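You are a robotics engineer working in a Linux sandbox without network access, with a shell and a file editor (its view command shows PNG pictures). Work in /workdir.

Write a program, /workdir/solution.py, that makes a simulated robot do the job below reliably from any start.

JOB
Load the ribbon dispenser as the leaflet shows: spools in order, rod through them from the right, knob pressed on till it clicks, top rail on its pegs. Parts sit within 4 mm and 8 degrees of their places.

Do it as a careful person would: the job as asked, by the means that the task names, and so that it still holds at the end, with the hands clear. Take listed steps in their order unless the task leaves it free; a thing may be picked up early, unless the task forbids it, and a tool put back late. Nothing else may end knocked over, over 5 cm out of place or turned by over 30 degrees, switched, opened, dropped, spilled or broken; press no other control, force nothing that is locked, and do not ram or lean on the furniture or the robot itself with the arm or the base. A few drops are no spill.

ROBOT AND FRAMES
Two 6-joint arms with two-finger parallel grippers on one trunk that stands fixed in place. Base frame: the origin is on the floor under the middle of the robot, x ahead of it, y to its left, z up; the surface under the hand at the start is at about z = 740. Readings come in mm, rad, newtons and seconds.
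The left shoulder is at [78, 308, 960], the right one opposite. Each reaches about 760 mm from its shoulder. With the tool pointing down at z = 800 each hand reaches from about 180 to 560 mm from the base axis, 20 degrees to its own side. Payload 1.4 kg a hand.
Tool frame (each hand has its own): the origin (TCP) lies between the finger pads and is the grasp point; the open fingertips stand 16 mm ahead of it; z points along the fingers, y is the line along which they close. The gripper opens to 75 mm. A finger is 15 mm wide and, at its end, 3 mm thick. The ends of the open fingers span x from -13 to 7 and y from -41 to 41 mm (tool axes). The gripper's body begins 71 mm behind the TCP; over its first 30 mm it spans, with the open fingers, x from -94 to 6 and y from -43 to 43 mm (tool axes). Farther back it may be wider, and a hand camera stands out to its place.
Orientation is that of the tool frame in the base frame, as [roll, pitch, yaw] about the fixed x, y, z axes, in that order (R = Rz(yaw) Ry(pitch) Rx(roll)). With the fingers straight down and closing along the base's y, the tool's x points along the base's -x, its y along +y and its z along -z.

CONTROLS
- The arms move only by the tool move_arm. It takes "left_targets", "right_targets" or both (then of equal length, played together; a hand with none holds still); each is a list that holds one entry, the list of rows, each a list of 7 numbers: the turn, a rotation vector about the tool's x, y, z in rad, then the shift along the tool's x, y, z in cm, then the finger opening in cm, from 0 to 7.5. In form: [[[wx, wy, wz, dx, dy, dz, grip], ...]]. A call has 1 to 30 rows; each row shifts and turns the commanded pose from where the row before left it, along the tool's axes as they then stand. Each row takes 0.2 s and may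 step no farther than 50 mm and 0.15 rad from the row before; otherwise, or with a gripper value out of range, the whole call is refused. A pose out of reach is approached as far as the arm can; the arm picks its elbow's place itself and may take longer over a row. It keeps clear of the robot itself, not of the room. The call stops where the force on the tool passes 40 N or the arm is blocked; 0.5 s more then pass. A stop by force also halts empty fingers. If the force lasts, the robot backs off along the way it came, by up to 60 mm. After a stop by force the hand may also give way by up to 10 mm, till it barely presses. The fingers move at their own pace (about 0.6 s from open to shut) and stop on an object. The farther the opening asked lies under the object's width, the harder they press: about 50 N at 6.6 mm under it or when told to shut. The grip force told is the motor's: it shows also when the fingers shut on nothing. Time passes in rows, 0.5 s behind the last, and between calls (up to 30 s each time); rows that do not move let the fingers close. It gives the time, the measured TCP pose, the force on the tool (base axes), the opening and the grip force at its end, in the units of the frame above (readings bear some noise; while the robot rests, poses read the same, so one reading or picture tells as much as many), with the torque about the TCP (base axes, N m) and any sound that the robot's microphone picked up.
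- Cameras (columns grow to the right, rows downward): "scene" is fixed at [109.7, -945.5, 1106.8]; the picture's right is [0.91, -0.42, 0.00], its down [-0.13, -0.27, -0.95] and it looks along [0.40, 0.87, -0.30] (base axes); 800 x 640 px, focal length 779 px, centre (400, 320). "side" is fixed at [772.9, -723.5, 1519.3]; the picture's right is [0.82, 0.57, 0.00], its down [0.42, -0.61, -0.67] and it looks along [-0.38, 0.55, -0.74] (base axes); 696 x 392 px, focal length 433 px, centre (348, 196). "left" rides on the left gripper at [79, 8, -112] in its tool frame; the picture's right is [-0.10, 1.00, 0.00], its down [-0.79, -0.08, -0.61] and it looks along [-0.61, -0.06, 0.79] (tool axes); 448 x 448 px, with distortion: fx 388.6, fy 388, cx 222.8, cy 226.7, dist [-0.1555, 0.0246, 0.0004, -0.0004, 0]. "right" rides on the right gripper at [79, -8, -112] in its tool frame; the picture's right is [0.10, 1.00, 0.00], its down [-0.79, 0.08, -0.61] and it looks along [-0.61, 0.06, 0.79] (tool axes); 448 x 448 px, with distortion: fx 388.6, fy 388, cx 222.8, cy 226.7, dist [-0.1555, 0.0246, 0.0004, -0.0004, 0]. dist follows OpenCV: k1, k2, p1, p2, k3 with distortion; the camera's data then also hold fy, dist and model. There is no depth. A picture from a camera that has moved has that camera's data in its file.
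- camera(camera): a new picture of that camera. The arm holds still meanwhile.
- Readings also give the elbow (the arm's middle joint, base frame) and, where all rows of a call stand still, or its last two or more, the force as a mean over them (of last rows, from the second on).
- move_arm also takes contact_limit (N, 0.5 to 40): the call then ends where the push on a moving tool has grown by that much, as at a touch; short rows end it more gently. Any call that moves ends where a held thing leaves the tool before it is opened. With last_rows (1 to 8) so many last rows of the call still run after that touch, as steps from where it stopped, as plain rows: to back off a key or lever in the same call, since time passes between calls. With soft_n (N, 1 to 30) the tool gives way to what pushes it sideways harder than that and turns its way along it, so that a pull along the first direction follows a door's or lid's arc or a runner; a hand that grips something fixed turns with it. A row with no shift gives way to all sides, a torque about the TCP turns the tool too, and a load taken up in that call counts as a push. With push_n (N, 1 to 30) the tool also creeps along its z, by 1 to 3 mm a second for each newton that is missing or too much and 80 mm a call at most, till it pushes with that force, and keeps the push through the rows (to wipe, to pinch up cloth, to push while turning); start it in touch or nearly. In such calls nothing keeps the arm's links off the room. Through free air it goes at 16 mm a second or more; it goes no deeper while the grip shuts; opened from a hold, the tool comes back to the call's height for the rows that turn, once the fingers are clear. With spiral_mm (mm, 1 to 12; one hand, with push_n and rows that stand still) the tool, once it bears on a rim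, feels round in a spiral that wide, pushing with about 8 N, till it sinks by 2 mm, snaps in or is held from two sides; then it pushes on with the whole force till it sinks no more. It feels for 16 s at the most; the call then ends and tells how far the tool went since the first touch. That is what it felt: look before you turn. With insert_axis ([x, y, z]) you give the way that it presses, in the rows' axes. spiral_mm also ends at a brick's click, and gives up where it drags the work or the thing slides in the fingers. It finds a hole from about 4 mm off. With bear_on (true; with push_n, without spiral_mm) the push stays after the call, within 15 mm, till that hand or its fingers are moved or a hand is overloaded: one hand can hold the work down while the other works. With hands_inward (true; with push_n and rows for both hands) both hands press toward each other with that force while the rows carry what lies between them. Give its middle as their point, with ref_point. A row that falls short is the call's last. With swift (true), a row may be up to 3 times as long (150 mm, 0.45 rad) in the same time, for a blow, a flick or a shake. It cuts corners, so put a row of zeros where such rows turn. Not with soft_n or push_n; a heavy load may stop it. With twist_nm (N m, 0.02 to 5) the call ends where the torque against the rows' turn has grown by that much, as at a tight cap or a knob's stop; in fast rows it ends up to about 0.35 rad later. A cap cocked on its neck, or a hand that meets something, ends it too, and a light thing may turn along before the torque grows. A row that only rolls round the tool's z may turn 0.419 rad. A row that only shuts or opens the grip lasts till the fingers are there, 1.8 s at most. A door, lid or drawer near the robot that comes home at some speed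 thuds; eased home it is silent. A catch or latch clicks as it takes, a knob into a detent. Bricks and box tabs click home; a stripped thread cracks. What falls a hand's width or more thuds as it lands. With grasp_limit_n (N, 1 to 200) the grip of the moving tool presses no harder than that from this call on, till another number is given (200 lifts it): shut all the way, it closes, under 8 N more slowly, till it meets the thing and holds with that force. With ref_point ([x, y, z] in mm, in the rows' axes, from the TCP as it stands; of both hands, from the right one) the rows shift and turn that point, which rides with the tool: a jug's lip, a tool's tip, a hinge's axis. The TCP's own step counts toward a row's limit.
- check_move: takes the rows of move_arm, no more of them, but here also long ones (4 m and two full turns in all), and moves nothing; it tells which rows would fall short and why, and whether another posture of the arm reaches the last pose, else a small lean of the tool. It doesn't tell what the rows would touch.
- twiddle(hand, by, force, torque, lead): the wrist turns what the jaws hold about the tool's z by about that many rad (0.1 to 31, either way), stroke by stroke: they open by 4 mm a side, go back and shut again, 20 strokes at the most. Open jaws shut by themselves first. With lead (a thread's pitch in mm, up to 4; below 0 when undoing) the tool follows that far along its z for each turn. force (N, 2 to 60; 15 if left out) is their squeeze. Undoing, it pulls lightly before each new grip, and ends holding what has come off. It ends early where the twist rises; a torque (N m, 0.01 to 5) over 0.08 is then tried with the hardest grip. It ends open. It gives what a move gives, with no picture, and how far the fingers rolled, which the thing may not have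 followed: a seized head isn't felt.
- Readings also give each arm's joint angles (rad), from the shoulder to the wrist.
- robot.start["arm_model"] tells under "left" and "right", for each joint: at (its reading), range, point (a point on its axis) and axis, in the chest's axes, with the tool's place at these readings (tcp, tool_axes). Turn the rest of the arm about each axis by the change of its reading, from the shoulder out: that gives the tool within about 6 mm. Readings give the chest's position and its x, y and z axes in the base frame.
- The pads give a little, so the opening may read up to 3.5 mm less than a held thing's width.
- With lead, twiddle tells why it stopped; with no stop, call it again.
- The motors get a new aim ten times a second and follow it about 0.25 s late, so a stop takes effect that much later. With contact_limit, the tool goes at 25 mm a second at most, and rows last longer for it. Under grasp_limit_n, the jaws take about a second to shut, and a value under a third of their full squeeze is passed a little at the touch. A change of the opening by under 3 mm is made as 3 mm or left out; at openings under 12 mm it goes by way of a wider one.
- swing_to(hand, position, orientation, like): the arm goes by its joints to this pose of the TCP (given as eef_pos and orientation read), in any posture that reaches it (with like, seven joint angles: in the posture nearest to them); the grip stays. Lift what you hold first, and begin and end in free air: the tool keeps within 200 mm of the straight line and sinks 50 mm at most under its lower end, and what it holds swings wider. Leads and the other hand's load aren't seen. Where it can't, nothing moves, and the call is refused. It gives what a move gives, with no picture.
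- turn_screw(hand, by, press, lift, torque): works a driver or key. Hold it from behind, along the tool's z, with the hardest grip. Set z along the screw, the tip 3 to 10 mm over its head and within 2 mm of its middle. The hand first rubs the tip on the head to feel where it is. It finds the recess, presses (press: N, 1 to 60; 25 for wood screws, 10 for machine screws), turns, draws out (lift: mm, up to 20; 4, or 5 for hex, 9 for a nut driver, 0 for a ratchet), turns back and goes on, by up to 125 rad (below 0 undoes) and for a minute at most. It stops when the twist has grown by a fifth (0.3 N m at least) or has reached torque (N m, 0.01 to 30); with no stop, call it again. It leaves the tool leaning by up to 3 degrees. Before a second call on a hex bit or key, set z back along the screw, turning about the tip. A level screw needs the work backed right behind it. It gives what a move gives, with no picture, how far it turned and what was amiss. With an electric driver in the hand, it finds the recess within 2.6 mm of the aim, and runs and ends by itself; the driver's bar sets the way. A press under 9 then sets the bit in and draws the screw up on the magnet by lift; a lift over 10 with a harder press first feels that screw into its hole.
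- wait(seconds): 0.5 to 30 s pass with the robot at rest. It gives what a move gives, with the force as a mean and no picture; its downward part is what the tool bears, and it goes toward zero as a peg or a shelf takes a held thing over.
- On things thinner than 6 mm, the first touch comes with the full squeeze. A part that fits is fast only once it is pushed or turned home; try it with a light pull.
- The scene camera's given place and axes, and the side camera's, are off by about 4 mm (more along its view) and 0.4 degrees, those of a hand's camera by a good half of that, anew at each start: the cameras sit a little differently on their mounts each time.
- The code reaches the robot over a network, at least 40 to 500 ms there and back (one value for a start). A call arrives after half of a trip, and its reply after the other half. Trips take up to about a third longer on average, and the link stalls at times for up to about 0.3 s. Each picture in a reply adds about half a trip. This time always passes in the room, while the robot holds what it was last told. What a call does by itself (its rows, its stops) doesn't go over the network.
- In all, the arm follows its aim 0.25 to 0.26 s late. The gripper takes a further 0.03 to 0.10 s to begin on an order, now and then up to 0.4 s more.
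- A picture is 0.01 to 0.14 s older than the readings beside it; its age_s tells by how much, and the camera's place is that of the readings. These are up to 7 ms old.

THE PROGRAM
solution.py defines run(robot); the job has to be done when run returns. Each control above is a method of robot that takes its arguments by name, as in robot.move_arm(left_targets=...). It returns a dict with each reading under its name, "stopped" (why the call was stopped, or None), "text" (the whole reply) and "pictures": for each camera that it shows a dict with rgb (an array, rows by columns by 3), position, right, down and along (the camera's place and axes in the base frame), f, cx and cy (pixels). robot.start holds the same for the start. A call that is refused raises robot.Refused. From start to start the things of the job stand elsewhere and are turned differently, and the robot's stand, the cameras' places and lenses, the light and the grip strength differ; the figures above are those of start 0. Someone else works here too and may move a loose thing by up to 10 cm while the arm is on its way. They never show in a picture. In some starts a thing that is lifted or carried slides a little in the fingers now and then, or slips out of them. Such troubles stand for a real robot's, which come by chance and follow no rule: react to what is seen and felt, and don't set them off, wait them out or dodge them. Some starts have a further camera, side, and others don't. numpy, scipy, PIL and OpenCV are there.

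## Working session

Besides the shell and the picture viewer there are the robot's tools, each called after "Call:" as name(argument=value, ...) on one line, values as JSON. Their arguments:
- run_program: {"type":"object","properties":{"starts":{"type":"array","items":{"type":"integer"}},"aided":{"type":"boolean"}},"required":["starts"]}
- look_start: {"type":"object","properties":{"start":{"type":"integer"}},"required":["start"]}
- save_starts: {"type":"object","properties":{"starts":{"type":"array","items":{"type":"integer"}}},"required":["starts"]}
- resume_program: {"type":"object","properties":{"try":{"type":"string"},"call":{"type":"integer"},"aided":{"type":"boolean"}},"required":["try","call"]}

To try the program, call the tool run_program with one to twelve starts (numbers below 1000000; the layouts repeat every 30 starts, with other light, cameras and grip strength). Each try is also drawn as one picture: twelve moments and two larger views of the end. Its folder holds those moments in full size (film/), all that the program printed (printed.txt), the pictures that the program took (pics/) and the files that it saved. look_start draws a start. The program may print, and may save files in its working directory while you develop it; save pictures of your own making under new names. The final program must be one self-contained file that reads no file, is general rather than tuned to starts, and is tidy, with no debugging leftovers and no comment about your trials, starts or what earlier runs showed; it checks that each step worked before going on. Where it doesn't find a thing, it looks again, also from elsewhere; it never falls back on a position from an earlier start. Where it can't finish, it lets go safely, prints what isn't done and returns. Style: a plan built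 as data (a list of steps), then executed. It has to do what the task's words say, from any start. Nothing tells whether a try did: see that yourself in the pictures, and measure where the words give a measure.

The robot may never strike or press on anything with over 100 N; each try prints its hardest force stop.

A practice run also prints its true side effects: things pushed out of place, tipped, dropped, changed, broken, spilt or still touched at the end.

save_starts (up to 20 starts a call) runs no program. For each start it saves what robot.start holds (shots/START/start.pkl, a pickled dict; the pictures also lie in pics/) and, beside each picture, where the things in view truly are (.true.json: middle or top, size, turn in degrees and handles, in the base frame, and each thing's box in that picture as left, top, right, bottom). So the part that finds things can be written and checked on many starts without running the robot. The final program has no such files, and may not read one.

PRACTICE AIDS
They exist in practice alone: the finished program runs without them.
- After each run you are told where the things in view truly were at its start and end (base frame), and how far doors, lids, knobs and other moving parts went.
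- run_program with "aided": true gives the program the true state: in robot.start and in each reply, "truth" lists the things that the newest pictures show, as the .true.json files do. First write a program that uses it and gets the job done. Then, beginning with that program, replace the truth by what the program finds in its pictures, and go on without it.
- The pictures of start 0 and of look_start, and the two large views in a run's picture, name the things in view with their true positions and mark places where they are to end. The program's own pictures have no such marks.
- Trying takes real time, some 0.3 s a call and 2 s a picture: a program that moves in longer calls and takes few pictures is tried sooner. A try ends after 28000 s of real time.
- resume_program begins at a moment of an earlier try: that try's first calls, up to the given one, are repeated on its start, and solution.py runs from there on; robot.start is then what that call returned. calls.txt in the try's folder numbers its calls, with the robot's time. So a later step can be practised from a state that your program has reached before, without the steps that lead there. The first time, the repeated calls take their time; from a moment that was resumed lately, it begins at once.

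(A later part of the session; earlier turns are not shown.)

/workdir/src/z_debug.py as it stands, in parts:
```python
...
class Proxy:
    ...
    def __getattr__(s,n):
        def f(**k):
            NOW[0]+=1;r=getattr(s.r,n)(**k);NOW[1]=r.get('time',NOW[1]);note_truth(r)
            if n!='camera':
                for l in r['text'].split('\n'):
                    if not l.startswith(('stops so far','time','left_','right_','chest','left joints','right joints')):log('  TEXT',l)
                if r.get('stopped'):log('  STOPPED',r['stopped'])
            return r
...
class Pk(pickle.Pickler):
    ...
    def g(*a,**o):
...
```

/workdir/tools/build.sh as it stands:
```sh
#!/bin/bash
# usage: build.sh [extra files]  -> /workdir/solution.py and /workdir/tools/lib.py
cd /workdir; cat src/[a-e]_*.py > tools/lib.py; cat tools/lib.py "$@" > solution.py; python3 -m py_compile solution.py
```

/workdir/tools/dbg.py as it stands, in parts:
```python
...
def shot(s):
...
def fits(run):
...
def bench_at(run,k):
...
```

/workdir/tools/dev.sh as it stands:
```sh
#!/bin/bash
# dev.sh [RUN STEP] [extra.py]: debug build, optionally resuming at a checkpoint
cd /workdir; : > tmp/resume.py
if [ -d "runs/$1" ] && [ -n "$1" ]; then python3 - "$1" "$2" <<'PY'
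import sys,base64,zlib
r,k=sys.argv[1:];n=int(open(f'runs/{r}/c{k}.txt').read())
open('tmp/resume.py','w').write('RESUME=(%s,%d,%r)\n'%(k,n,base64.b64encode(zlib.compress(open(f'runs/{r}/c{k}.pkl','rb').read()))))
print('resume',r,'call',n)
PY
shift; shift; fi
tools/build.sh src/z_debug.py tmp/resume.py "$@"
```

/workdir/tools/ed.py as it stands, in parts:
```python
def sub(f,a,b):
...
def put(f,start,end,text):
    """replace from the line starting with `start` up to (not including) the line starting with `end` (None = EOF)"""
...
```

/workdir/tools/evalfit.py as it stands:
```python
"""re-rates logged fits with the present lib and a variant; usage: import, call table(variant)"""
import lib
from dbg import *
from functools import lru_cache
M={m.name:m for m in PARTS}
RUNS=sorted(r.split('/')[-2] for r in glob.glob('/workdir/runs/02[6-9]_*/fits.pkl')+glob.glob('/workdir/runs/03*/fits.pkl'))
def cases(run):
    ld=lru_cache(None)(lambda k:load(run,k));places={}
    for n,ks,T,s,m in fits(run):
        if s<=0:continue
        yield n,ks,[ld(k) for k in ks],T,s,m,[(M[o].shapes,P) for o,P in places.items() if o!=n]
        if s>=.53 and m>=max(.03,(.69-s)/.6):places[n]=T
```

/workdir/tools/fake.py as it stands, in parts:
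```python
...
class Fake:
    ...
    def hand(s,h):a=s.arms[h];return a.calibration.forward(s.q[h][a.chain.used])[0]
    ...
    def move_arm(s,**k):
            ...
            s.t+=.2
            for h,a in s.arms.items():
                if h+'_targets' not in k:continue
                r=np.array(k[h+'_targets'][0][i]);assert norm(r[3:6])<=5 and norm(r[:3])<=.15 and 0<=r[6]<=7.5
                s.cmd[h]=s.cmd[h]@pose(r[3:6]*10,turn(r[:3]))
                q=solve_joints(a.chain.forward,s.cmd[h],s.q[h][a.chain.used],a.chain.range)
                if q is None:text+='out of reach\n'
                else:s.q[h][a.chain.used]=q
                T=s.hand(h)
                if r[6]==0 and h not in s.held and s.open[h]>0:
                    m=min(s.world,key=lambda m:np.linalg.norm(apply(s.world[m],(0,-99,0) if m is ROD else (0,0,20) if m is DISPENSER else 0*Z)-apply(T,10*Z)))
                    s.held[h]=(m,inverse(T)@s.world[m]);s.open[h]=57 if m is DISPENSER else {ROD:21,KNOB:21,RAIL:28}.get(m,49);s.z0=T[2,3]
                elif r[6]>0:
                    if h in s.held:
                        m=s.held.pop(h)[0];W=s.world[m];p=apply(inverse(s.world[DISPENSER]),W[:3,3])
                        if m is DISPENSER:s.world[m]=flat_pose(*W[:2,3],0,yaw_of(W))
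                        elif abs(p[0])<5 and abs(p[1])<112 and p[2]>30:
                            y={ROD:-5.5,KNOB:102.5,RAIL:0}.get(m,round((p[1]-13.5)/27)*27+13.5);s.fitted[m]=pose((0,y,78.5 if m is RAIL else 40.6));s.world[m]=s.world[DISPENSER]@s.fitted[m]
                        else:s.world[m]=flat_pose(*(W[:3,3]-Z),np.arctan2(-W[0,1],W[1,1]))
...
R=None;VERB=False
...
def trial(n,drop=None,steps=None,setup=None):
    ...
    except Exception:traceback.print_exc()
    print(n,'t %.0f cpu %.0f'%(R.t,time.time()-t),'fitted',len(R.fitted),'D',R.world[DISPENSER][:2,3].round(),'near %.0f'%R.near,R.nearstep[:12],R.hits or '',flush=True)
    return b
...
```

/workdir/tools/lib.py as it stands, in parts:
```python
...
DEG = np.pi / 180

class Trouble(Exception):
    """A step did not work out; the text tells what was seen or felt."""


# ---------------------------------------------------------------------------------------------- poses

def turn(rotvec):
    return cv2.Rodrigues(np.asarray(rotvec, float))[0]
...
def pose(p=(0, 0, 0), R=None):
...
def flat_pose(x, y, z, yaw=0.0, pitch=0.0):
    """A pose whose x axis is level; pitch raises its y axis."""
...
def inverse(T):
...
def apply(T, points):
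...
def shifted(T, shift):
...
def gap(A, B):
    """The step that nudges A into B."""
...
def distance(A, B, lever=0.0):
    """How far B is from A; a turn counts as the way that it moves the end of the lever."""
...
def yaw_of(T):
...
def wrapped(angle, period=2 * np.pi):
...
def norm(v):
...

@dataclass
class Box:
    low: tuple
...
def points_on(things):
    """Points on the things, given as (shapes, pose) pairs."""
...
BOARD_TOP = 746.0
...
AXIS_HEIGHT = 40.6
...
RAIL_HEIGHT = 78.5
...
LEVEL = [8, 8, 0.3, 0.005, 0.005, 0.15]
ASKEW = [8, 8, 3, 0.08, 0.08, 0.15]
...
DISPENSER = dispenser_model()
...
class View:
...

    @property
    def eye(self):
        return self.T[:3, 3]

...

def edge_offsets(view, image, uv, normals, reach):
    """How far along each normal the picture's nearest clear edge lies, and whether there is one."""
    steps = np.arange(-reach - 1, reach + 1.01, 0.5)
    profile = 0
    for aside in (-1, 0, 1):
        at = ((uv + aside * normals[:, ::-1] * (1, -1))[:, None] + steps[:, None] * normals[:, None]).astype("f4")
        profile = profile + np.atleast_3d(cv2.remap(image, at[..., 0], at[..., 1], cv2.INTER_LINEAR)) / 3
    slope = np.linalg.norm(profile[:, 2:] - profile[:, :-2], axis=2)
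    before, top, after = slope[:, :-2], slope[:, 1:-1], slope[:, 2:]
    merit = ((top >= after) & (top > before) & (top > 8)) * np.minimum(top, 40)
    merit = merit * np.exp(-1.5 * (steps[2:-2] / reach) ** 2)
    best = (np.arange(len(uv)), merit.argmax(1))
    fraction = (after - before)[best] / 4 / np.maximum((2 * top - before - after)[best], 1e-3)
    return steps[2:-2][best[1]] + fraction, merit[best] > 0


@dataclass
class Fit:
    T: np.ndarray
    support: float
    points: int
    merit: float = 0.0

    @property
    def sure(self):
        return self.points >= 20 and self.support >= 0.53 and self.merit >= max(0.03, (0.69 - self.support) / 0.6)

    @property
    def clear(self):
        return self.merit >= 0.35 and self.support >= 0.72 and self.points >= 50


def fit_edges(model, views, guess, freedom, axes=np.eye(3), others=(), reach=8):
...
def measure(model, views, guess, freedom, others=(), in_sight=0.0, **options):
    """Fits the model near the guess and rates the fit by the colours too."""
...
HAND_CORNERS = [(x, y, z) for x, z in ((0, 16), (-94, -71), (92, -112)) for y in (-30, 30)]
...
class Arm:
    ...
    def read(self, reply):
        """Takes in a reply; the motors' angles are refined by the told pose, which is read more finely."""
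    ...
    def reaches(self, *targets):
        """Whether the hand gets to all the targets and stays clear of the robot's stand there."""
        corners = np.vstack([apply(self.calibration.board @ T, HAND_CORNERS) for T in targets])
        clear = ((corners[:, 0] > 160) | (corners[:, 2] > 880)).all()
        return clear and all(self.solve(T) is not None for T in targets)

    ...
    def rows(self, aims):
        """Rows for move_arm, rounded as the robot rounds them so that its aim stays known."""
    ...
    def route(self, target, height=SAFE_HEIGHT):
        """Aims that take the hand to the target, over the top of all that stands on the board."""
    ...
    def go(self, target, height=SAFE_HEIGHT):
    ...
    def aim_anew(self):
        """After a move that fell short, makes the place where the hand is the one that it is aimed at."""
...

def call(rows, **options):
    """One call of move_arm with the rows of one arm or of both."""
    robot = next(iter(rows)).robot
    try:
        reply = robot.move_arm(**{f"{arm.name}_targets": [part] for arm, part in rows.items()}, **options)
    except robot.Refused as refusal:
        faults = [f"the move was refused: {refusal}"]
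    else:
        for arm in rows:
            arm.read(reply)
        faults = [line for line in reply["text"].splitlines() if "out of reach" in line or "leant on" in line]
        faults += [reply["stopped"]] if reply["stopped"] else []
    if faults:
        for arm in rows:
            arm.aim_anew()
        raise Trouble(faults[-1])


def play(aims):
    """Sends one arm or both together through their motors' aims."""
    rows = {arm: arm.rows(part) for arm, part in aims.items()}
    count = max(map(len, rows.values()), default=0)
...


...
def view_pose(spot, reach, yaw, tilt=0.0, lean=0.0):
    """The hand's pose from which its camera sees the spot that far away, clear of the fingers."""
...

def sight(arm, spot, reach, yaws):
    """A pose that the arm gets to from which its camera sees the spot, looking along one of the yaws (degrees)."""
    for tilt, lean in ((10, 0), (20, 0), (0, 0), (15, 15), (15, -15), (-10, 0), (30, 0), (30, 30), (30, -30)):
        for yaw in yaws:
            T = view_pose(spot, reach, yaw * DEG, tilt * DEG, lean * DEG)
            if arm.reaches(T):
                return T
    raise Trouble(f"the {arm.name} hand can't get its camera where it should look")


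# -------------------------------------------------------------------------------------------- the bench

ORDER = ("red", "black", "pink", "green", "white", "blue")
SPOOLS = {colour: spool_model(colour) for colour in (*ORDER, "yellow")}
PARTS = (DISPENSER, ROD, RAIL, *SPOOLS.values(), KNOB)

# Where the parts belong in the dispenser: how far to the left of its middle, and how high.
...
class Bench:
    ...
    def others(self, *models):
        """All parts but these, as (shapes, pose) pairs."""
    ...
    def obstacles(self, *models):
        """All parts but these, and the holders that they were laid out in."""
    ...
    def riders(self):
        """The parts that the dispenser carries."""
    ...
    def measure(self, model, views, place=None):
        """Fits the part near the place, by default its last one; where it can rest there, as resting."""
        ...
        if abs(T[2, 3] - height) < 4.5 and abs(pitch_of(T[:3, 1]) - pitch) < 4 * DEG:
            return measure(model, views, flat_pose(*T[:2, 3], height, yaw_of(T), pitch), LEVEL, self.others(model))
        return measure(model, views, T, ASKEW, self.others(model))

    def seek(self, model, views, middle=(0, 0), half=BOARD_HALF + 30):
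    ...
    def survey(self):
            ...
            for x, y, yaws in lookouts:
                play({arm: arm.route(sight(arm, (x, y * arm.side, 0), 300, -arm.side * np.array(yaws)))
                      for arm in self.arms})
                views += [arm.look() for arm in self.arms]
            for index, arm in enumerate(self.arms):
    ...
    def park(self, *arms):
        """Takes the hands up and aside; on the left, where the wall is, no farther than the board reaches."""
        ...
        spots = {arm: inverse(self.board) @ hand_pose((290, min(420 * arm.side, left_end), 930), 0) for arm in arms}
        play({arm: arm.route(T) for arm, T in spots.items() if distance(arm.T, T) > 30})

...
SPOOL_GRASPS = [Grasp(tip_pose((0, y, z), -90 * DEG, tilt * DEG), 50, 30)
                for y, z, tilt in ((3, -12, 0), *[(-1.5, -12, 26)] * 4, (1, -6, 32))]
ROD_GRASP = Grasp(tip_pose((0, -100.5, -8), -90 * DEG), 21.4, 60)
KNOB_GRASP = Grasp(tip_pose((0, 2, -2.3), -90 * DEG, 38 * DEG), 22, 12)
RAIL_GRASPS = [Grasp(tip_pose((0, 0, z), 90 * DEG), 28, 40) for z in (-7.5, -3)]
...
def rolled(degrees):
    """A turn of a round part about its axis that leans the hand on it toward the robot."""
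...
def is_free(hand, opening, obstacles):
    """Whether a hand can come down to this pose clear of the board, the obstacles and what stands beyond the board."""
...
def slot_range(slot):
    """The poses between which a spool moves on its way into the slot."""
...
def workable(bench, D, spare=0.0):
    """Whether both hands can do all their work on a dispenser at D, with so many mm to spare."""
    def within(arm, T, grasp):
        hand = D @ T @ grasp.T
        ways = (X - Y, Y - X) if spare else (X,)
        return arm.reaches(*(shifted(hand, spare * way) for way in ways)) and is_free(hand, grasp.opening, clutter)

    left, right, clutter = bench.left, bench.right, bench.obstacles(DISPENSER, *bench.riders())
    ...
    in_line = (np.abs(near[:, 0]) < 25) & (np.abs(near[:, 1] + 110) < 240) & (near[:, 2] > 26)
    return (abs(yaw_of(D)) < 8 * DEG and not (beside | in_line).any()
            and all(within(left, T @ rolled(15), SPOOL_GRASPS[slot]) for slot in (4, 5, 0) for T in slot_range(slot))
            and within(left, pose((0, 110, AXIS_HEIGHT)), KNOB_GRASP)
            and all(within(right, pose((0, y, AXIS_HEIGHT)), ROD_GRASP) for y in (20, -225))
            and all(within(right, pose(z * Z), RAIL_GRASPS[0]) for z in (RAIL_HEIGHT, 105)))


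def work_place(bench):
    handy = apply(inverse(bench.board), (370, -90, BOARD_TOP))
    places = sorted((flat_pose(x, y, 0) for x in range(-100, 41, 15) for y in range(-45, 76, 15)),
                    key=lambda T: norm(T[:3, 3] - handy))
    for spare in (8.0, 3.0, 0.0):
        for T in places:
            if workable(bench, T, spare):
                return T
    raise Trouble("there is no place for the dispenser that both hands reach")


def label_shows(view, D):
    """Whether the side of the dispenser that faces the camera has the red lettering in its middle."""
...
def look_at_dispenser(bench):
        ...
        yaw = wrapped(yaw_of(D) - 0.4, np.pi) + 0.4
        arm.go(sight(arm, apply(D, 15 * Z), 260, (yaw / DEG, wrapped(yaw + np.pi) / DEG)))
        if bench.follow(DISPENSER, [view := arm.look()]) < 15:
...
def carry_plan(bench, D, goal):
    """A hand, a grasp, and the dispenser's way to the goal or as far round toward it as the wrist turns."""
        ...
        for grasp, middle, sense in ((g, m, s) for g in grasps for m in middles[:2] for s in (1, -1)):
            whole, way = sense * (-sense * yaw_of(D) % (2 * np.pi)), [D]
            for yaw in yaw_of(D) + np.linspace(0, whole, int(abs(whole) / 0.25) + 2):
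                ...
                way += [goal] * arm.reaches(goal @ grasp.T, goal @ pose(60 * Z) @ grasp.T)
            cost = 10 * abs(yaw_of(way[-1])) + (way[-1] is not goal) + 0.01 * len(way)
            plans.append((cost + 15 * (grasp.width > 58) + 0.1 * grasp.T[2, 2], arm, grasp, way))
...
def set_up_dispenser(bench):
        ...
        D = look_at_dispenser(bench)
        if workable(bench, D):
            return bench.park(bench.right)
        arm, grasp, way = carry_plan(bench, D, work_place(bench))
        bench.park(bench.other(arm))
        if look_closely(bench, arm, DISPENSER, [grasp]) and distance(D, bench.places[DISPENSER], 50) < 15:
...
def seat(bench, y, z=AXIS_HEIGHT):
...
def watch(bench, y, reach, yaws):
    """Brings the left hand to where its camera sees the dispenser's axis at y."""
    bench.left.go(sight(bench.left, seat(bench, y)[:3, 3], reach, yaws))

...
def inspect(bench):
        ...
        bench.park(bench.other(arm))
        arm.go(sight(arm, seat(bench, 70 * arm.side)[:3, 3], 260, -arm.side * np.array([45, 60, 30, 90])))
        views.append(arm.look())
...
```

```bash
cd /workdir/tools; sed -i "s/'chest','left joints'/'chest','head pan','left joints'/" ../src/z_debug.py; grep -lc "head pan" ../runs/02[5-7]*/log.txt; grep -v "head pan" ../runs/027_start47/log.txt | awk -F/ '$1>=44 && $1<=150' | grep -v "FIND\|spool\|knob\|rail\|rod" | cut -c1-130 | awk '/> recover/{s=1} /scene/{s=0} !s' | head -50; python3 - <<'EOF'
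import sys;sys.path.insert(0,'/workdir/tools')
from dbg import *
for n,ks,T,s,m in fits('027_start47')[:60]:
    if n=='dispenser':print(ks[-1],T[:2,3].round(1),round(yaw_of(T)/DEG,1),end=' | ')
print()
for n in range(30):
    st=shot(n)[0];print(n,st['pictures']['scene']['position'].round() if hasattr(st['pictures']['scene']['position'],'round') else np.round(st['pictures']['scene']['position']),[k for k in st if 'head' in k],list(st['pictures']),end='; ') if n%3==2 else 0
EOF
```

```text
../runs/027_start47/log.txt
44/130  look 12 right True [-0.2  0.1  0.1 -0.1  0.1  0.1] creep 0.1 at [-26. -45. 139.] grip 72.50
44/130   fit dispenser [ 0.5 -1.4 -0.1 -0.   0.1 -0.2] sup 0.88 merit 0.67 n 583
44/130  > carry_plan
47/135  look 13 right True [ 0.8 -1.2 -0.4  0.  -0.  -0.2] creep 0.1 at [ 17. -49. 103.] grip 72.50
47/135   fit dispenser [-0.   0.1 -0.1  0.1  0.1  0.1] sup 0.87 merit 0.71 n 581
47/135  > grip right dispenser
52/147  look 14 right True [ 0.1 -0.4  0.1  0.   0.  -0. ] creep 0.2 at [ 17. -48.  38.] grip 72.50
52/147   fit dispenser [-0.1 -0.2 -0.1 -0.   0.1 -0. ] sup 0.84 merit 0.69 n 376
61/163  look 15 right True [-0.2  0.7  0.2 -0.  -0.1  0. ] creep 0.1 at [-23. -44. 137.] grip 72.80
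61/163   fit dispenser [-0.9 -0.8 -0.1 -0.   0.1 -0.1] sup 0.89 merit 0.66 n 584
61/163  > carry_plan
64/169  look 16 right True [-0.  -0.1 -0.2  0.   0.  -0. ] creep 0.1 at [ 17. -48. 103.] grip 72.80
64/169   fit dispenser [-0.1  0.1 -0.1  0.1  0.1  0.1] sup 0.89 merit 0.73 n 578
64/169  > grip right dispenser
68/177  look 17 right True [ 0.1 -0.   0.4  0.  -0.1  0. ] creep 0.5 at [ 16. -48.  39.] grip 72.80
68/177   fit dispenser [-0.  -0.1 -0.1  0.   0.2 -0. ] sup 0.85 merit 0.58 n 375
77/192  look 18 right True [-0.1  0.1 -0.  -0.   0.  -0.1] creep 0.0 at [-23. -44. 137.] grip 72.80
77/192   fit dispenser [-1.3 -0.2 -0.1 -0.   0.1 -0.1] sup 0.87 merit 0.66 n 581
77/192  > carry_plan
80/198  look 19 right True [-0.1 -0.2 -0.1  0.   0.   0. ] creep 0.1 at [ 18. -46. 104.] grip 72.80
80/198   fit dispenser [-0.   0.1 -0.1  0.1  0.1  0.1] sup 0.90 merit 0.73 n 580
80/198  > grip right dispenser
84/206  look 20 right True [-0.1 -0.2 -0.1  0.   0.  -0. ] creep 0.1 at [ 19. -47.  37.] grip 72.80
84/206   fit dispenser [-0.1 -0.1 -0.1  0.   0.1 -0. ] sup 0.83 merit 0.66 n 371
93/222  look 21 right True [ 0.   0.1  0.  -0.  -0.  -0. ] creep 0.5 at [-24. -48. 137.] grip 72.80
93/222   fit dispenser [ 0.6 -0.1 -0.1 -0.   0.1  0.1] sup 0.90 merit 0.66 n 579
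93/222  > carry_plan
96/227  look 22 right True [-0.  -0.  -0.1  0.   0.  -0. ] creep 0.1 at [ 16. -46. 104.] grip 72.80
96/227   fit dispenser [-0.   0.  -0.   0.1  0.1  0.1] sup 0.89 merit 0.74 n 580
96/227  > grip right dispenser
100/235  look 23 right True [ 0.2 -0.2  0.3  0.   0.  -0. ] creep 0.5 at [ 17. -46.  38.] grip 72.80
100/235   fit dispenser [-0.1 -0.1  0.  -0.   0.2 -0. ] sup 0.85 merit 0.66 n 373
106/247 SAY turn the dispenser to face the robot: the dispenser doesn't get to face the robot
134/291  scene 32
134/291   fit dispenser [ 0.4 -0.6 -0.   0.  -0.  -0.1] sup 0.88 merit 0.62 n 2539
138/333  look 33 right True [ 0.5 -0.2  0.1  0.  -0.  -0.2] creep 0.2 at [-23. -47. 138.] grip 72.80
138/333   fit dispenser [-0.   0.  -0.1  0.   0.1  0. ] sup 0.87 merit 0.65 n 583
138/333  > carry_plan
141/339  look 34 right True [-0.2  0.1 -0.   0.1 -0.1  0.1] creep 0.2 at [ 18. -47. 104.] grip 72.80
141/339   fit dispenser [ 0.   0.  -0.1  0.1  0.1  0. ] sup 0.89 merit 0.73 n 580
141/339  > grip right dispenser
145/347  look 35 right True [ 0.2 -0.5  0.2  0.1  0.1 -0.1] creep 0.1 at [ 18. -47.  39.] grip 72.80
145/347   fit dispenser [-0.1 -0.1 -0.1 -0.   0.1 -0. ] sup 0.86 merit 0.72 n 377
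8 [ 61. -13.] 134.9 | 8 [ 61. -13.] 134.9 | 9 [ 61.1 -13.1] -45.1 | 10 [ 60.9 -12.9] 134.9 | 11 [ 61. -13.] 134.9 | 12 [ 18.3 -47.4] 179.9 | 13 [ 18.3 -47.4] -0.0 | 14 [ 18.2 -47.5] -0.1 | 15 [ 18.7 -46.8] -0.2 | 16 [ 18.7 -46.7] -0.1 | 17 [ 18.6 -46.7] -0.1 | 18 [ 19.7 -46.5] -0.0 | 19 [ 19.7 -46.4] 0.0 | 20 [ 19.6 -46.5] 0.0 | 21 [ 18.4 -46.3] -0.2 | 22 [ 18.4 -46.3] -0.1 | 23 [ 18.3 -46.4] -0.1 | 32 [ 19.6 -46.9] -0.3 | 33 [ 19.6 -46.8] -0.3 | 34 [ 19.7 -46.8] -0.2 | 35 [ 19.6 -46.9] -0.3 | 36 [ 19.2 -46.1] -0.1 | 39 [ 19.2 -46.3] -0.1 | 39 [ 19.2 -46.3] -0.1 | 
2 [ -62. -819. 1169.] [] ['scene', 'right', 'left', 'side']; 5 [ -54. -835. 1238.] [] ['scene', 'right', 'left', 'side']; 8 [   3. -704. 1222.] [] ['scene', 'right', 'left', 'side']; 11 [ -37. -670. 1220.] [] ['scene', 'right', 'left', 'side']; 14 [ 776. -741. 1259.] [] ['scene', 'right', 'left', 'side']; 17 [  -24. -1150.  1118.] [] ['scene', 'right', 'left', 'side']; 20 [-121. -814. 1176.] [] ['scene', 'right', 'left', 'side']; 23 [ 501. -816. 1264.] [] ['scene', 'right', 'left', 'side']; 26 [ -136. -1131.  1232.] [] ['scene', 'right', 'left', 'side']; 29 [ 144. -870. 1126.] [] ['scene', 'right', 'left', 'side']; 
```

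```bash
cd /workdir/tools; cat > /tmp/t7.py <<'EOF'
import sys;sys.path.insert(0,'/workdir/tools')
from dbg import *
def why(bench,D):
    left,right,clutter=bench.left,bench.right,bench.obstacles(DISPENSER,*bench.riders())
    def within(arm,T,g):
        h=D@T@g.T;return '' if arm.reaches(h) and is_free(h,g.opening,clutter) else ('r' if not arm.reaches(h) else 'f')
    near = apply(inverse(D), points_on(clutter))
    beside = np.linalg.norm(np.maximum(np.abs(near[:, :2]) - (40, 95), 0), axis=1) < 20
    in_line = (np.abs(near[:, 0]) < 25) & (np.abs(near[:, 1] + 110) < 240) & (near[:, 2] > 26)
    o='B'*beside.any()+'L'*in_line.any()
    for tag,r in(('S',[within(left,T@rolled(15),SPOOL_GRASPS[s]) for s in(4,5,0) for T in slot_range(s)]),('K',[within(left,pose((0,110,AXIS_HEIGHT)),KNOB_GRASP)]),('D',[within(right,pose((0,20,AXIS_HEIGHT)),ROD_GRASP)]),('E',[within(right,pose((0,-225,AXIS_HEIGHT)),ROD_GRASP)]),('A',[within(right,pose(z*Z),RAIL_GRASPS[0]) for z in(RAIL_HEIGHT,105)])):
        if any(r):o+=tag+''.join(set(r))
    return o or '.'
if __name__=='__main__':
  b=bench_at(sys.argv[1],int(sys.argv[2]))
  print(b.board[:3,3],work_place(b)[:2,3])
  for x in range(50,-101,-15):print('%4d'%x,*['%-6s'%why(b,flat_pose(x,y,0)) for y in range(75,-61,-15)])
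  print([why(b,flat_pose(x,y,0)) for x,y in((18.3,-47.4),(19.7,-46.5),(19.2,-46.3))],[workable(b,flat_pose(20,-45,0),s) for s in(8,3,0)])
EOF
python3 /tmp/t7.py 027_start47 2
```

```text
[374.3  -15.85 746.  ] [ 20. -45.]Traceback (most recent call last):
  File "/tmp/t7.py", line 17, in <module>
    for x in range(50,-101,-15):print('%4d'%x,*['%-6s'%why(b,flat_pose(x,y,0)) for y in range(75,-61,-15)])
                                                       ~~~^^^^^^^^^^^^^^^^^^^^
  File "/tmp/t7.py", line 10, in why
    o='B'*beside.any()+'L'*in_line.any()
      ~~~^~~~~~~~~~~~~
TypeError: can't multiply sequence by non-int of type 'numpy.bool'
```

```bash
cd /workdir/tools; sed -i "s/o='B'\*beside.any()+'L'\*in_line.any()/o='B'*int(beside.any())+'L'*int(in_line.any())/" /tmp/t7.py; cp /tmp/t7.py why.py; python3 why.py 027_start47 2
```

```text
[374.3  -15.85 746.  ] [ 20. -45.]
  50 BLDrAr BLKfDrAr BLKfDrAr LKfDrAr DrAr   Dr     Dr     B      B      BEf   
  35 BDrAr  BDrAr  BDrAr  DrAr   Dr     Dr     Dr     .      .      Ef    
  20 BDrAr  BDrAr  BDrAr  Dr     Dr     Dr     Dr     Dr     .      Ef    
   5 DrAr   DrAr   DrAr   Dr     Dr     Dr     Dr     Dr     .      Ef    
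 -10 DrAr   DrAr   Dr     Dr     Dr     Dr     Dr     Dr     .      Ef    
 -25 DrAr   Dr     Dr     Dr     Dr     Dr     Dr     Dr     Dr     Ef    
 -40 Dr     Dr     Dr     Dr     Dr     Dr     Dr     BDr    BDr    BEf   
 -55 BDr    Dr     Dr     Dr     Dr     Dr     Dr     BDr    BDr    BDrEf 
 -70 BLDr   Dr     Dr     Dr     Dr     Dr     Dr     BDr    BDr    BDrEf 
 -85 BLDr   Dr     Dr     Dr     Dr     Dr     Dr     BDr    BDr    BDrEf 
-100 BLDr   Dr     Dr     Dr     Dr     Dr     Dr     BDr    BDr    BDrEf 
['Ef', 'Ef', 'Ef'] [True, True, True]
```

```bash
cd /workdir/tools; cat > /tmp/e1.py <<'EOF'
from ed import *
put('b','def edge_offsets','@dataclass\nclass Fit','''def edge_offsets(view, image, uv, normals, reach):
    """How far along each normal the picture's nearest clear edge lies, and whether there is one."""
    steps = np.arange(-reach - 2, reach + 2.01, 0.5)
    profile = 0
    for aside in (-1.5, -0.5, 0.5, 1.5):
        at = ((uv + aside * normals[:, ::-1] * (1, -1))[:, None] + steps[:, None] * normals[:, None]).astype("f4")
        profile = profile + np.atleast_3d(cv2.remap(image, at[..., 0], at[..., 1], cv2.INTER_LINEAR)) / 4
    slope = np.linalg.norm(profile[:, 4:-2] - profile[:, 2:-4], axis=2)
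    rise = np.linalg.norm(profile[:, 7:-1] - profile[:, 1:-7], axis=2)
    before, top, after = slope[:, :-2], slope[:, 1:-1], slope[:, 2:]
    merit = ((top >= after) & (top > before) & ((top > 8) | (rise > 12))) * np.minimum(top, 40)
    merit = merit * np.exp(-1.5 * (steps[4:-4] / reach) ** 2)
    best = (np.arange(len(uv)), merit.argmax(1))
    fraction = (after - before)[best] / 4 / np.maximum((2 * top - before - after)[best], 1e-3)
    return steps[4:-4][best[1]] + fraction, merit[best] > 0


''')
put('b','class Fit:','    @property\n    def clear','''class Fit:
    """A model's pose in some views: support is the share of its edge points that the pictures show, and merit
    that share times the match of the colours.  A fit that lies where the part was expected needs less proof."""
    T: np.ndarray
    support: float
    points: int
    merit: float = 0.0
    as_expected: bool = False

    @property
    def sure(self):
        support = self.support + 0.1 * self.as_expected
        return self.points >= 20 and support >= 0.54 and self.merit >= max(0.03, (0.7 - support) / 0.6)

''')
sub('d','''            return measure(model, views, flat_pose(*T[:2, 3], height, yaw_of(T), pitch), LEVEL, self.others(model))
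        return measure(model, views, T, ASKEW, self.others(model))
''','''            fit = measure(model, views, flat_pose(*T[:2, 3], height, yaw_of(T), pitch), LEVEL, self.others(model))
        else:
            fit = measure(model, views, T, ASKEW, self.others(model))
        return replace(fit, as_expected=place is None and distance(T, fit.T, 50) < 3)
''')
sub('a','''class Trouble(Exception):
    """A step did not work out; the text tells what was seen or felt."""
''','''class Trouble(Exception):
    """A step did not work out; the text tells what was seen or felt."""


class FellShort(Trouble):
    """A hand came only near its aim, which is beyond its reach or too close to the robot itself."""
''')
put('c','def call(','def play(','''def call(rows, **options):
    """One call of move_arm with the rows of one arm or of both."""
    robot = next(iter(rows)).robot
    try:
        reply = robot.move_arm(**{f"{arm.name}_targets": [part] for arm, part in rows.items()}, **options)
    except robot.Refused as refusal:
        faults = [Trouble(f"the move was refused: {refusal}")]
    else:
        for arm in rows:
            arm.read(reply)
        lines = reply["text"].splitlines()
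        faults = [FellShort(line) for line in lines if "out of reach" in line]
        faults += [Trouble(line) for line in lines if "leant on" in line or line == reply["stopped"]]
        faults += [Trouble(reply["stopped"])] if reply["stopped"] else []
    if faults:
        for arm in rows:
            arm.aim_anew()
        raise faults[-1]


''')
sub('c','''faults += [Trouble(line) for line in lines if "leant on" in line or line == reply["stopped"]]''','''faults += [Trouble(line) for line in lines if "leant on" in line]''')
sub('c','''clear = ((corners[:, 0] > 160) | (corners[:, 2] > 880)).all()''','''clear = (corners[:, 0] > np.where(corners[:, 2] > 880, 110, 160)).all()''')
put('c','def sight(',None,'''def sight(arm, spot, reach, yaws):
    """A pose that the arm gets to from which its camera sees the spot, looking along one of the yaws (degrees)."""
    for aside in (0, 30, -30, 60, -60):
        for tilt, lean in ((10, 0), (20, 0), (0, 0), (15, 15), (15, -15), (-10, 0), (30, 0), (30, 30), (30, -30)):
            for yaw in yaws:
                T = view_pose(spot, reach, (yaw + aside) * DEG, tilt * DEG, lean * DEG)
                if arm.reaches(T):
                    return T
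    raise Trouble(f"the {arm.name} hand can't get its camera where it should look")


def go_near(targets):
    """Takes one hand or both to poses in free air, where it is no matter if they fall a little short."""
    with suppress(FellShort):
        play({arm: arm.route(T) for arm, T in targets.items()})
''')
sub('d','''                play({arm: arm.route(sight(arm, (x, y * arm.side, 0), 300, -arm.side * np.array(yaws)))
                      for arm in self.arms})
''','''                go_near({arm: sight(arm, (x, y * arm.side, 0), 300, -arm.side * np.array(yaws)) for arm in self.arms})
''')
sub('d','''play({arm: arm.route(T) for arm, T in spots.items() if distance(arm.T, T) > 30})''','''go_near({arm: T for arm, T in spots.items() if distance(arm.T, T) > 30})''')
sub('d','''arm.go(sight(arm, apply(D, 15 * Z), 260, (yaw / DEG, wrapped(yaw + np.pi) / DEG)))''','''go_near({arm: sight(arm, apply(D, 15 * Z), 260, (yaw / DEG, wrapped(yaw + np.pi) / DEG))})''')
sub('d','''bench.left.go(sight(bench.left, seat(bench, y)[:3, 3], reach, yaws))''','''go_near({bench.left: sight(bench.left, seat(bench, y)[:3, 3], reach, yaws)})''')
sub('d','''arm.go(sight(arm, seat(bench, 70 * arm.side)[:3, 3], 260, -arm.side * np.array([45, 60, 30, 90])))''','''go_near({arm: sight(arm, seat(bench, 70 * arm.side)[:3, 3], 260, -arm.side * np.array([45, 60, 30, 90]))})''')
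sub('d','''        hand = D @ T @ grasp.T
        ways = (X - Y, Y - X) if spare else (X,)
        return arm.reaches(*(shifted(hand, spare * way) for way in ways)) and is_free(hand, grasp.opening, clutter)
''','''        hands = [shifted(D @ T @ grasp.T, spare * way) for way in ((X - Y, Y - X) if spare else (X,))]
        return arm.reaches(*hands) and all(is_free(hand, grasp.opening, clutter) for hand in hands)
''')
sub('d','''return (abs(yaw_of(D)) < 8 * DEG and not (beside | in_line).any()
            and all(within(left, T @ rolled(15), SPOOL_GRASPS[slot]) for slot in (4, 5, 0) for T in slot_range(slot))
            and within(left, pose((0, 110, AXIS_HEIGHT)), KNOB_GRASP)
            and all(within(right, pose((0, y, AXIS_HEIGHT)), ROD_GRASP) for y in (20, -225))
''','''return (-8 < yaw_of(D) / DEG < 13 and not (beside | in_line).any()
            and all(within(right, pose((0, y, AXIS_HEIGHT)), ROD_GRASP) for y in (10, -225))
            and all(within(left, T @ rolled(15), SPOOL_GRASPS[slot]) for slot in (4, 5, 0) for T in slot_range(slot))
            and within(left, pose((0, 110, AXIS_HEIGHT)), KNOB_GRASP)
''')
put('d','def work_place','def label_shows','''def work_place(bench):
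    """The handiest place for the dispenser; turned a little to the left where the right wrist needs that."""
    handy = apply(inverse(bench.board), (370, -90, BOARD_TOP))
    spots = sorted(np.mgrid[-100:41:15, -45:76:15].reshape(2, -1).T, key=lambda spot: norm(spot - handy[:2]))
    for spare, yaw in ((7, 0), (7, 8), (3, 0), (3, 8), (0, 0), (0, 8)):
        for spot in spots:
            if workable(bench, T := flat_pose(*spot, 0, yaw * DEG), spare):
                return T
    raise Trouble("there is no place for the dispenser that both hands reach")


''')
sub('d','''whole, way = sense * (-sense * yaw_of(D) % (2 * np.pi)), [D]''','''whole, way = sense * (sense * (yaw_of(goal) - yaw_of(D)) % (2 * np.pi)), [D]''')
sub('d','''cost = 10 * abs(yaw_of(way[-1])) + (way[-1] is not goal)''','''cost = 10 * abs(gap(way[-1], goal)[5]) + (way[-1] is not goal)''')
sub('d','''        if workable(bench, D):
            return bench.park(bench.right)
        arm, grasp, way = carry_plan(bench, D, work_place(bench))
''','''        if workable(bench, D) or distance(D, goal := work_place(bench), 100) < 5:
            return bench.park(bench.right)
        arm, grasp, way = carry_plan(bench, D, goal)
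''')
EOF
PYTHONPATH=. python3 /tmp/e1.py; python3 - <<'EOF'
s=open('/workdir/tools/fake.py').read()
s=s.replace("                T=s.hand(h)\n","                T=s.hand(h)\n                c=apply(s.B@T,HAND_CORNERS);m=(c[:,0]-np.where(c[:,2]>880,105,150)).min()\n                if m<0:s.hits[(s.step,h,'BODY')]=min(round(m),s.hits.get((s.step,h,'BODY'),0))\n",1)
s=s.replace("R.world[DISPENSER][:2,3].round(),","R.world[DISPENSER][:2,3].round(),round(yaw_of(R.world[DISPENSER])/DEG),")
open('/workdir/tools/fake.py','w').write(s)
EOF
./build.sh; (python3 fake.py $(seq 0 14) > /tmp/f1 2>&1 &  python3 fake.py $(seq 15 29) > /tmp/f2 2>&1; wait); cat /tmp/f1 /tmp/f2 | cut -c1-250
```

```text
0 t 499 cpu 10 fitted 9 D [-25.  75.] 0 near 50 push the rod 
1 t 500 cpu 10 fitted 9 D [-10.  60.] 0 near 50 push the rod 
2 t 470 cpu 8 fitted 9 D [ 5. 15.] 0 near 50 push the rod 
3 t 476 cpu 8 fitted 9 D [-100.  -15.] 0 near 50 push the rod 
4 t 503 cpu 10 fitted 9 D [-10. -30.] 0 near 50 push the rod 
5 t 482 cpu 8 fitted 9 D [-10.  60.] 0 near 50 push the rod 
6 t 502 cpu 9 fitted 9 D [-25. -30.] 0 near 50 push the rod 
7 t 508 cpu 9 fitted 9 D [-70.  45.] 0 near 50 push the rod 
8 t 505 cpu 9 fitted 9 D [-100.  -15.] 0 near 50 push the rod 
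9 t 482 cpu 8 fitted 9 D [-25.  75.] 0 near 50 push the rod 
10 t 481 cpu 8 fitted 9 D [-25. -30.] 0 near 50 push the rod 
11 t 476 cpu 7 fitted 9 D [-25. -30.] 0 near 50 push the rod 
12 t 481 cpu 8 fitted 9 D [-100.  -15.] 0 near 50 push the rod 
13 t 476 cpu 8 fitted 9 D [-70.  60.] 0 near 50 push the rod 
14 t 474 cpu 8 fitted 9 D [-10. -30.] 0 near 50 push the rod 
15 t 500 cpu 10 fitted 9 D [  5. -30.] 0 near 50 push the rod 
16 t 494 cpu 10 fitted 9 D [-25.  75.] 0 near 50 push the rod 
17 t 489 cpu 9 fitted 9 D [ 20. -30.] 0 near 50 push the rod 
18 t 501 cpu 10 fitted 9 D [-10.  30.] 0 near 50 push the rod 
19 t 470 cpu 8 fitted 9 D [-10.  15.] 0 near 50 push the rod 
20 t 475 cpu 8 fitted 9 D [-10.  60.] 0 near 50 push the rod 
21 t 476 cpu 8 fitted 9 D [-55. -15.] 0 near 50 push the rod 
22 t 493 cpu 10 fitted 9 D [-25.  45.] 0 near 50 push the rod 
23 t 473 cpu 8 fitted 9 D [ 35. -30.] 0 near 50 push the rod 
24 t 499 cpu 10 fitted 9 D [-70. -15.] 0 near 50 push the rod 
25 t 504 cpu 9 fitted 9 D [-10.  30.] 0 near 50 push the rod 
26 t 502 cpu 9 fitted 9 D [5. 0.] 0 near 50 push the rod 
27 t 471 cpu 7 fitted 9 D [-10.  45.] 0 near 50 push the rod 
28 t 501 cpu 10 fitted 9 D [-10. -30.] 0 near 50 push the rod 
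29 t 497 cpu 10 fitted 9 D [-55. -15.] 0 near 50 push the rod 
```

```bash
cd /workdir/tools; cat > /tmp/t8.py <<'EOF'
import sys;sys.path.insert(0,'/workdir/tools')
import fake
from fake import *
ow=lib.workable
lib.workable=lambda b,D,s=0:yaw_of(D)>0.1 and ow(b,D,s)
for n in(17,15,3,9,23):trial(n)
EOF
python3 /tmp/t8.py; python3 why.py 027_start47 2 | head -1; cd ..; for r in 44 48 49 50 51 52 47; do echo == $r; grep -E "SAY|STOPPED|TEXT|centre |final|entry|FIND" runs/027_start$r/log.txt | grep -v "head pan" | awk -F/ '$1>30' | sed 's/  */ /g' | cut -c1-70 | grep -v "entry \[ *[-0-9. ]* [0-9]\.[0-9]* *\]" | head -14; done
```

```text
17 t 488 cpu 8 fitted 9 D [-10. -30.] 8 near 50 centre the r 
15 t 499 cpu 9 fitted 9 D [-10. -30.] 8 near 51 centre the r 
3 t 475 cpu 8 fitted 9 D [-100.  -15.] 8 near 50 centre the r 
9 t 480 cpu 8 fitted 9 D [-70.  60.] 8 near 50 centre the r 
23 t 470 cpu 7 fitted 9 D [ 20. -30.] 8 near 50 centre the r 
[374.3  -15.85 746.  ] [ 35. -30.]
== 44
91/241 FIND pink spool [ 95. 166.6 27.2] yaw -0.03 pitch 0.16 sup 0.62
91/241 FIND pink spool [0. 0. 0.] yaw -0.00 pitch 0.00 sup 0.00 merit 
248/665 TEXT heard: snap
253/675 STEP 11 centre the rod real 1077
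256/680 centre 2.60
263/696 centre -0.97
308/800 final knob [-0.55 0.4 -0.02 0. 0. 0.68]
308/800 final rail [-0.16 0.87 0.03 0. 0. 0.34]
== 48
109/311 FIND pink spool [ 95. 166.3 26.4] yaw 0.19 pitch 0.97 sup 0.62
109/311 FIND pink spool [ -30.6 -124.8 52.3] yaw -113.45 pitch 33.44 s
265/766 TEXT heard: snap
270/778 STEP 11 centre the rod real 1112
273/783 centre 1.10
281/802 centre -1.77
324/910 final knob [-0.39 1.31 -0.02 0. 0. 0.72]
324/910 final rail [ 0.42 0.44 -0.15 0. 0. -0.01]
== 49
93/246 FIND pink spool [ 95. 166.6 27.2] yaw 0.19 pitch 0.13 sup 0.57 
93/246 FIND pink spool [0. 0. 0.] yaw -0.00 pitch 0.00 sup 0.00 merit 
244/644 TEXT heard: snap
249/654 STEP 11 centre the rod real 1059
252/659 centre 1.86
260/676 centre -1.26
272/707 TEXT stopped in row 5 (right hand): the held thing left the to
272/707 STOPPED stopped in row 5 (right hand): the held thing left the
273/708 SAY put the rail on its pegs: stopped in row 5 (right hand): t
343/842 final knob [-0.61 0.76 -0.03 0. 0. 0.31]
343/842 final rail [0.18 0.93 0.15 0. 0. 0.22]
== 50
43/93 FIND dispenser [38.2 17.6 -0.1] yaw 108.96 pitch -0.00 sup 0.68 
113/305 FIND pink spool [ 94.9 166.6 27.2] yaw 0.05 pitch 0.18 sup 0.5
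113/305 FIND pink spool [ -37.8 -139.6 37.9] yaw 85.17 pitch 0.45 sup 
268/730 TEXT heard: snap
273/741 STEP 11 centre the rod real 1134
276/746 centre 1.42
284/763 centre -1.07
329/872 final knob [-0.45 0.51 -0.02 0. 0. 0.42]
329/872 final rail [ 0.27 0.4 -0. 0. 0. 0.2 ]
== 51
251/742 TEXT heard: snap
256/754 STEP 11 centre the rod real 1112
259/759 centre 2.16
267/778 centre -0.69
312/893 final knob [-0.18 0.23 -0.01 0. 0. 0.47]
312/893 final rail [0.42 0.39 0.05 0. 0. 0. ]
== 52
272/738 TEXT heard: snap
277/749 STEP 11 centre the rod real 1118
280/754 centre 1.71
289/776 centre -1.01
334/880 final knob [-0.41 0.7 -0.02 0. 0. -0.23]
334/880 final rail [ 0.32 -0.15 0.04 0. 0. 0.08]
== 47
106/247 SAY turn the dispenser to face the robot: the dispenser doesn'
134/291 FIND pink spool [ 95.1 167. 27.7] yaw -179.97 pitch 0.02 sup 0
134/291 FIND pink spool [ 88.2 173.9 37.6] yaw 1.94 pitch 0.09 sup 0.3
201/496 FIND pink spool [ 95. 166.5 27.2] yaw 0.07 pitch 0.08 sup 0.55
201/496 FIND pink spool [ 88.6 174.8 52.6] yaw -143.72 pitch 34.09 sup
352/921 TEXT heard: snap
357/932 STEP 11 centre the rod real 1271
360/937 centre 1.35
368/955 centre -1.61
409/1050 final knob [-0.44 1.21 -0.05 0. 0. 0.93]
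409/1050 final rail [-0. 0.72 0.18 0. 0. -0.11]
```

```bash
cd /workdir; tools/dev.sh
```

```text
(no output)
```

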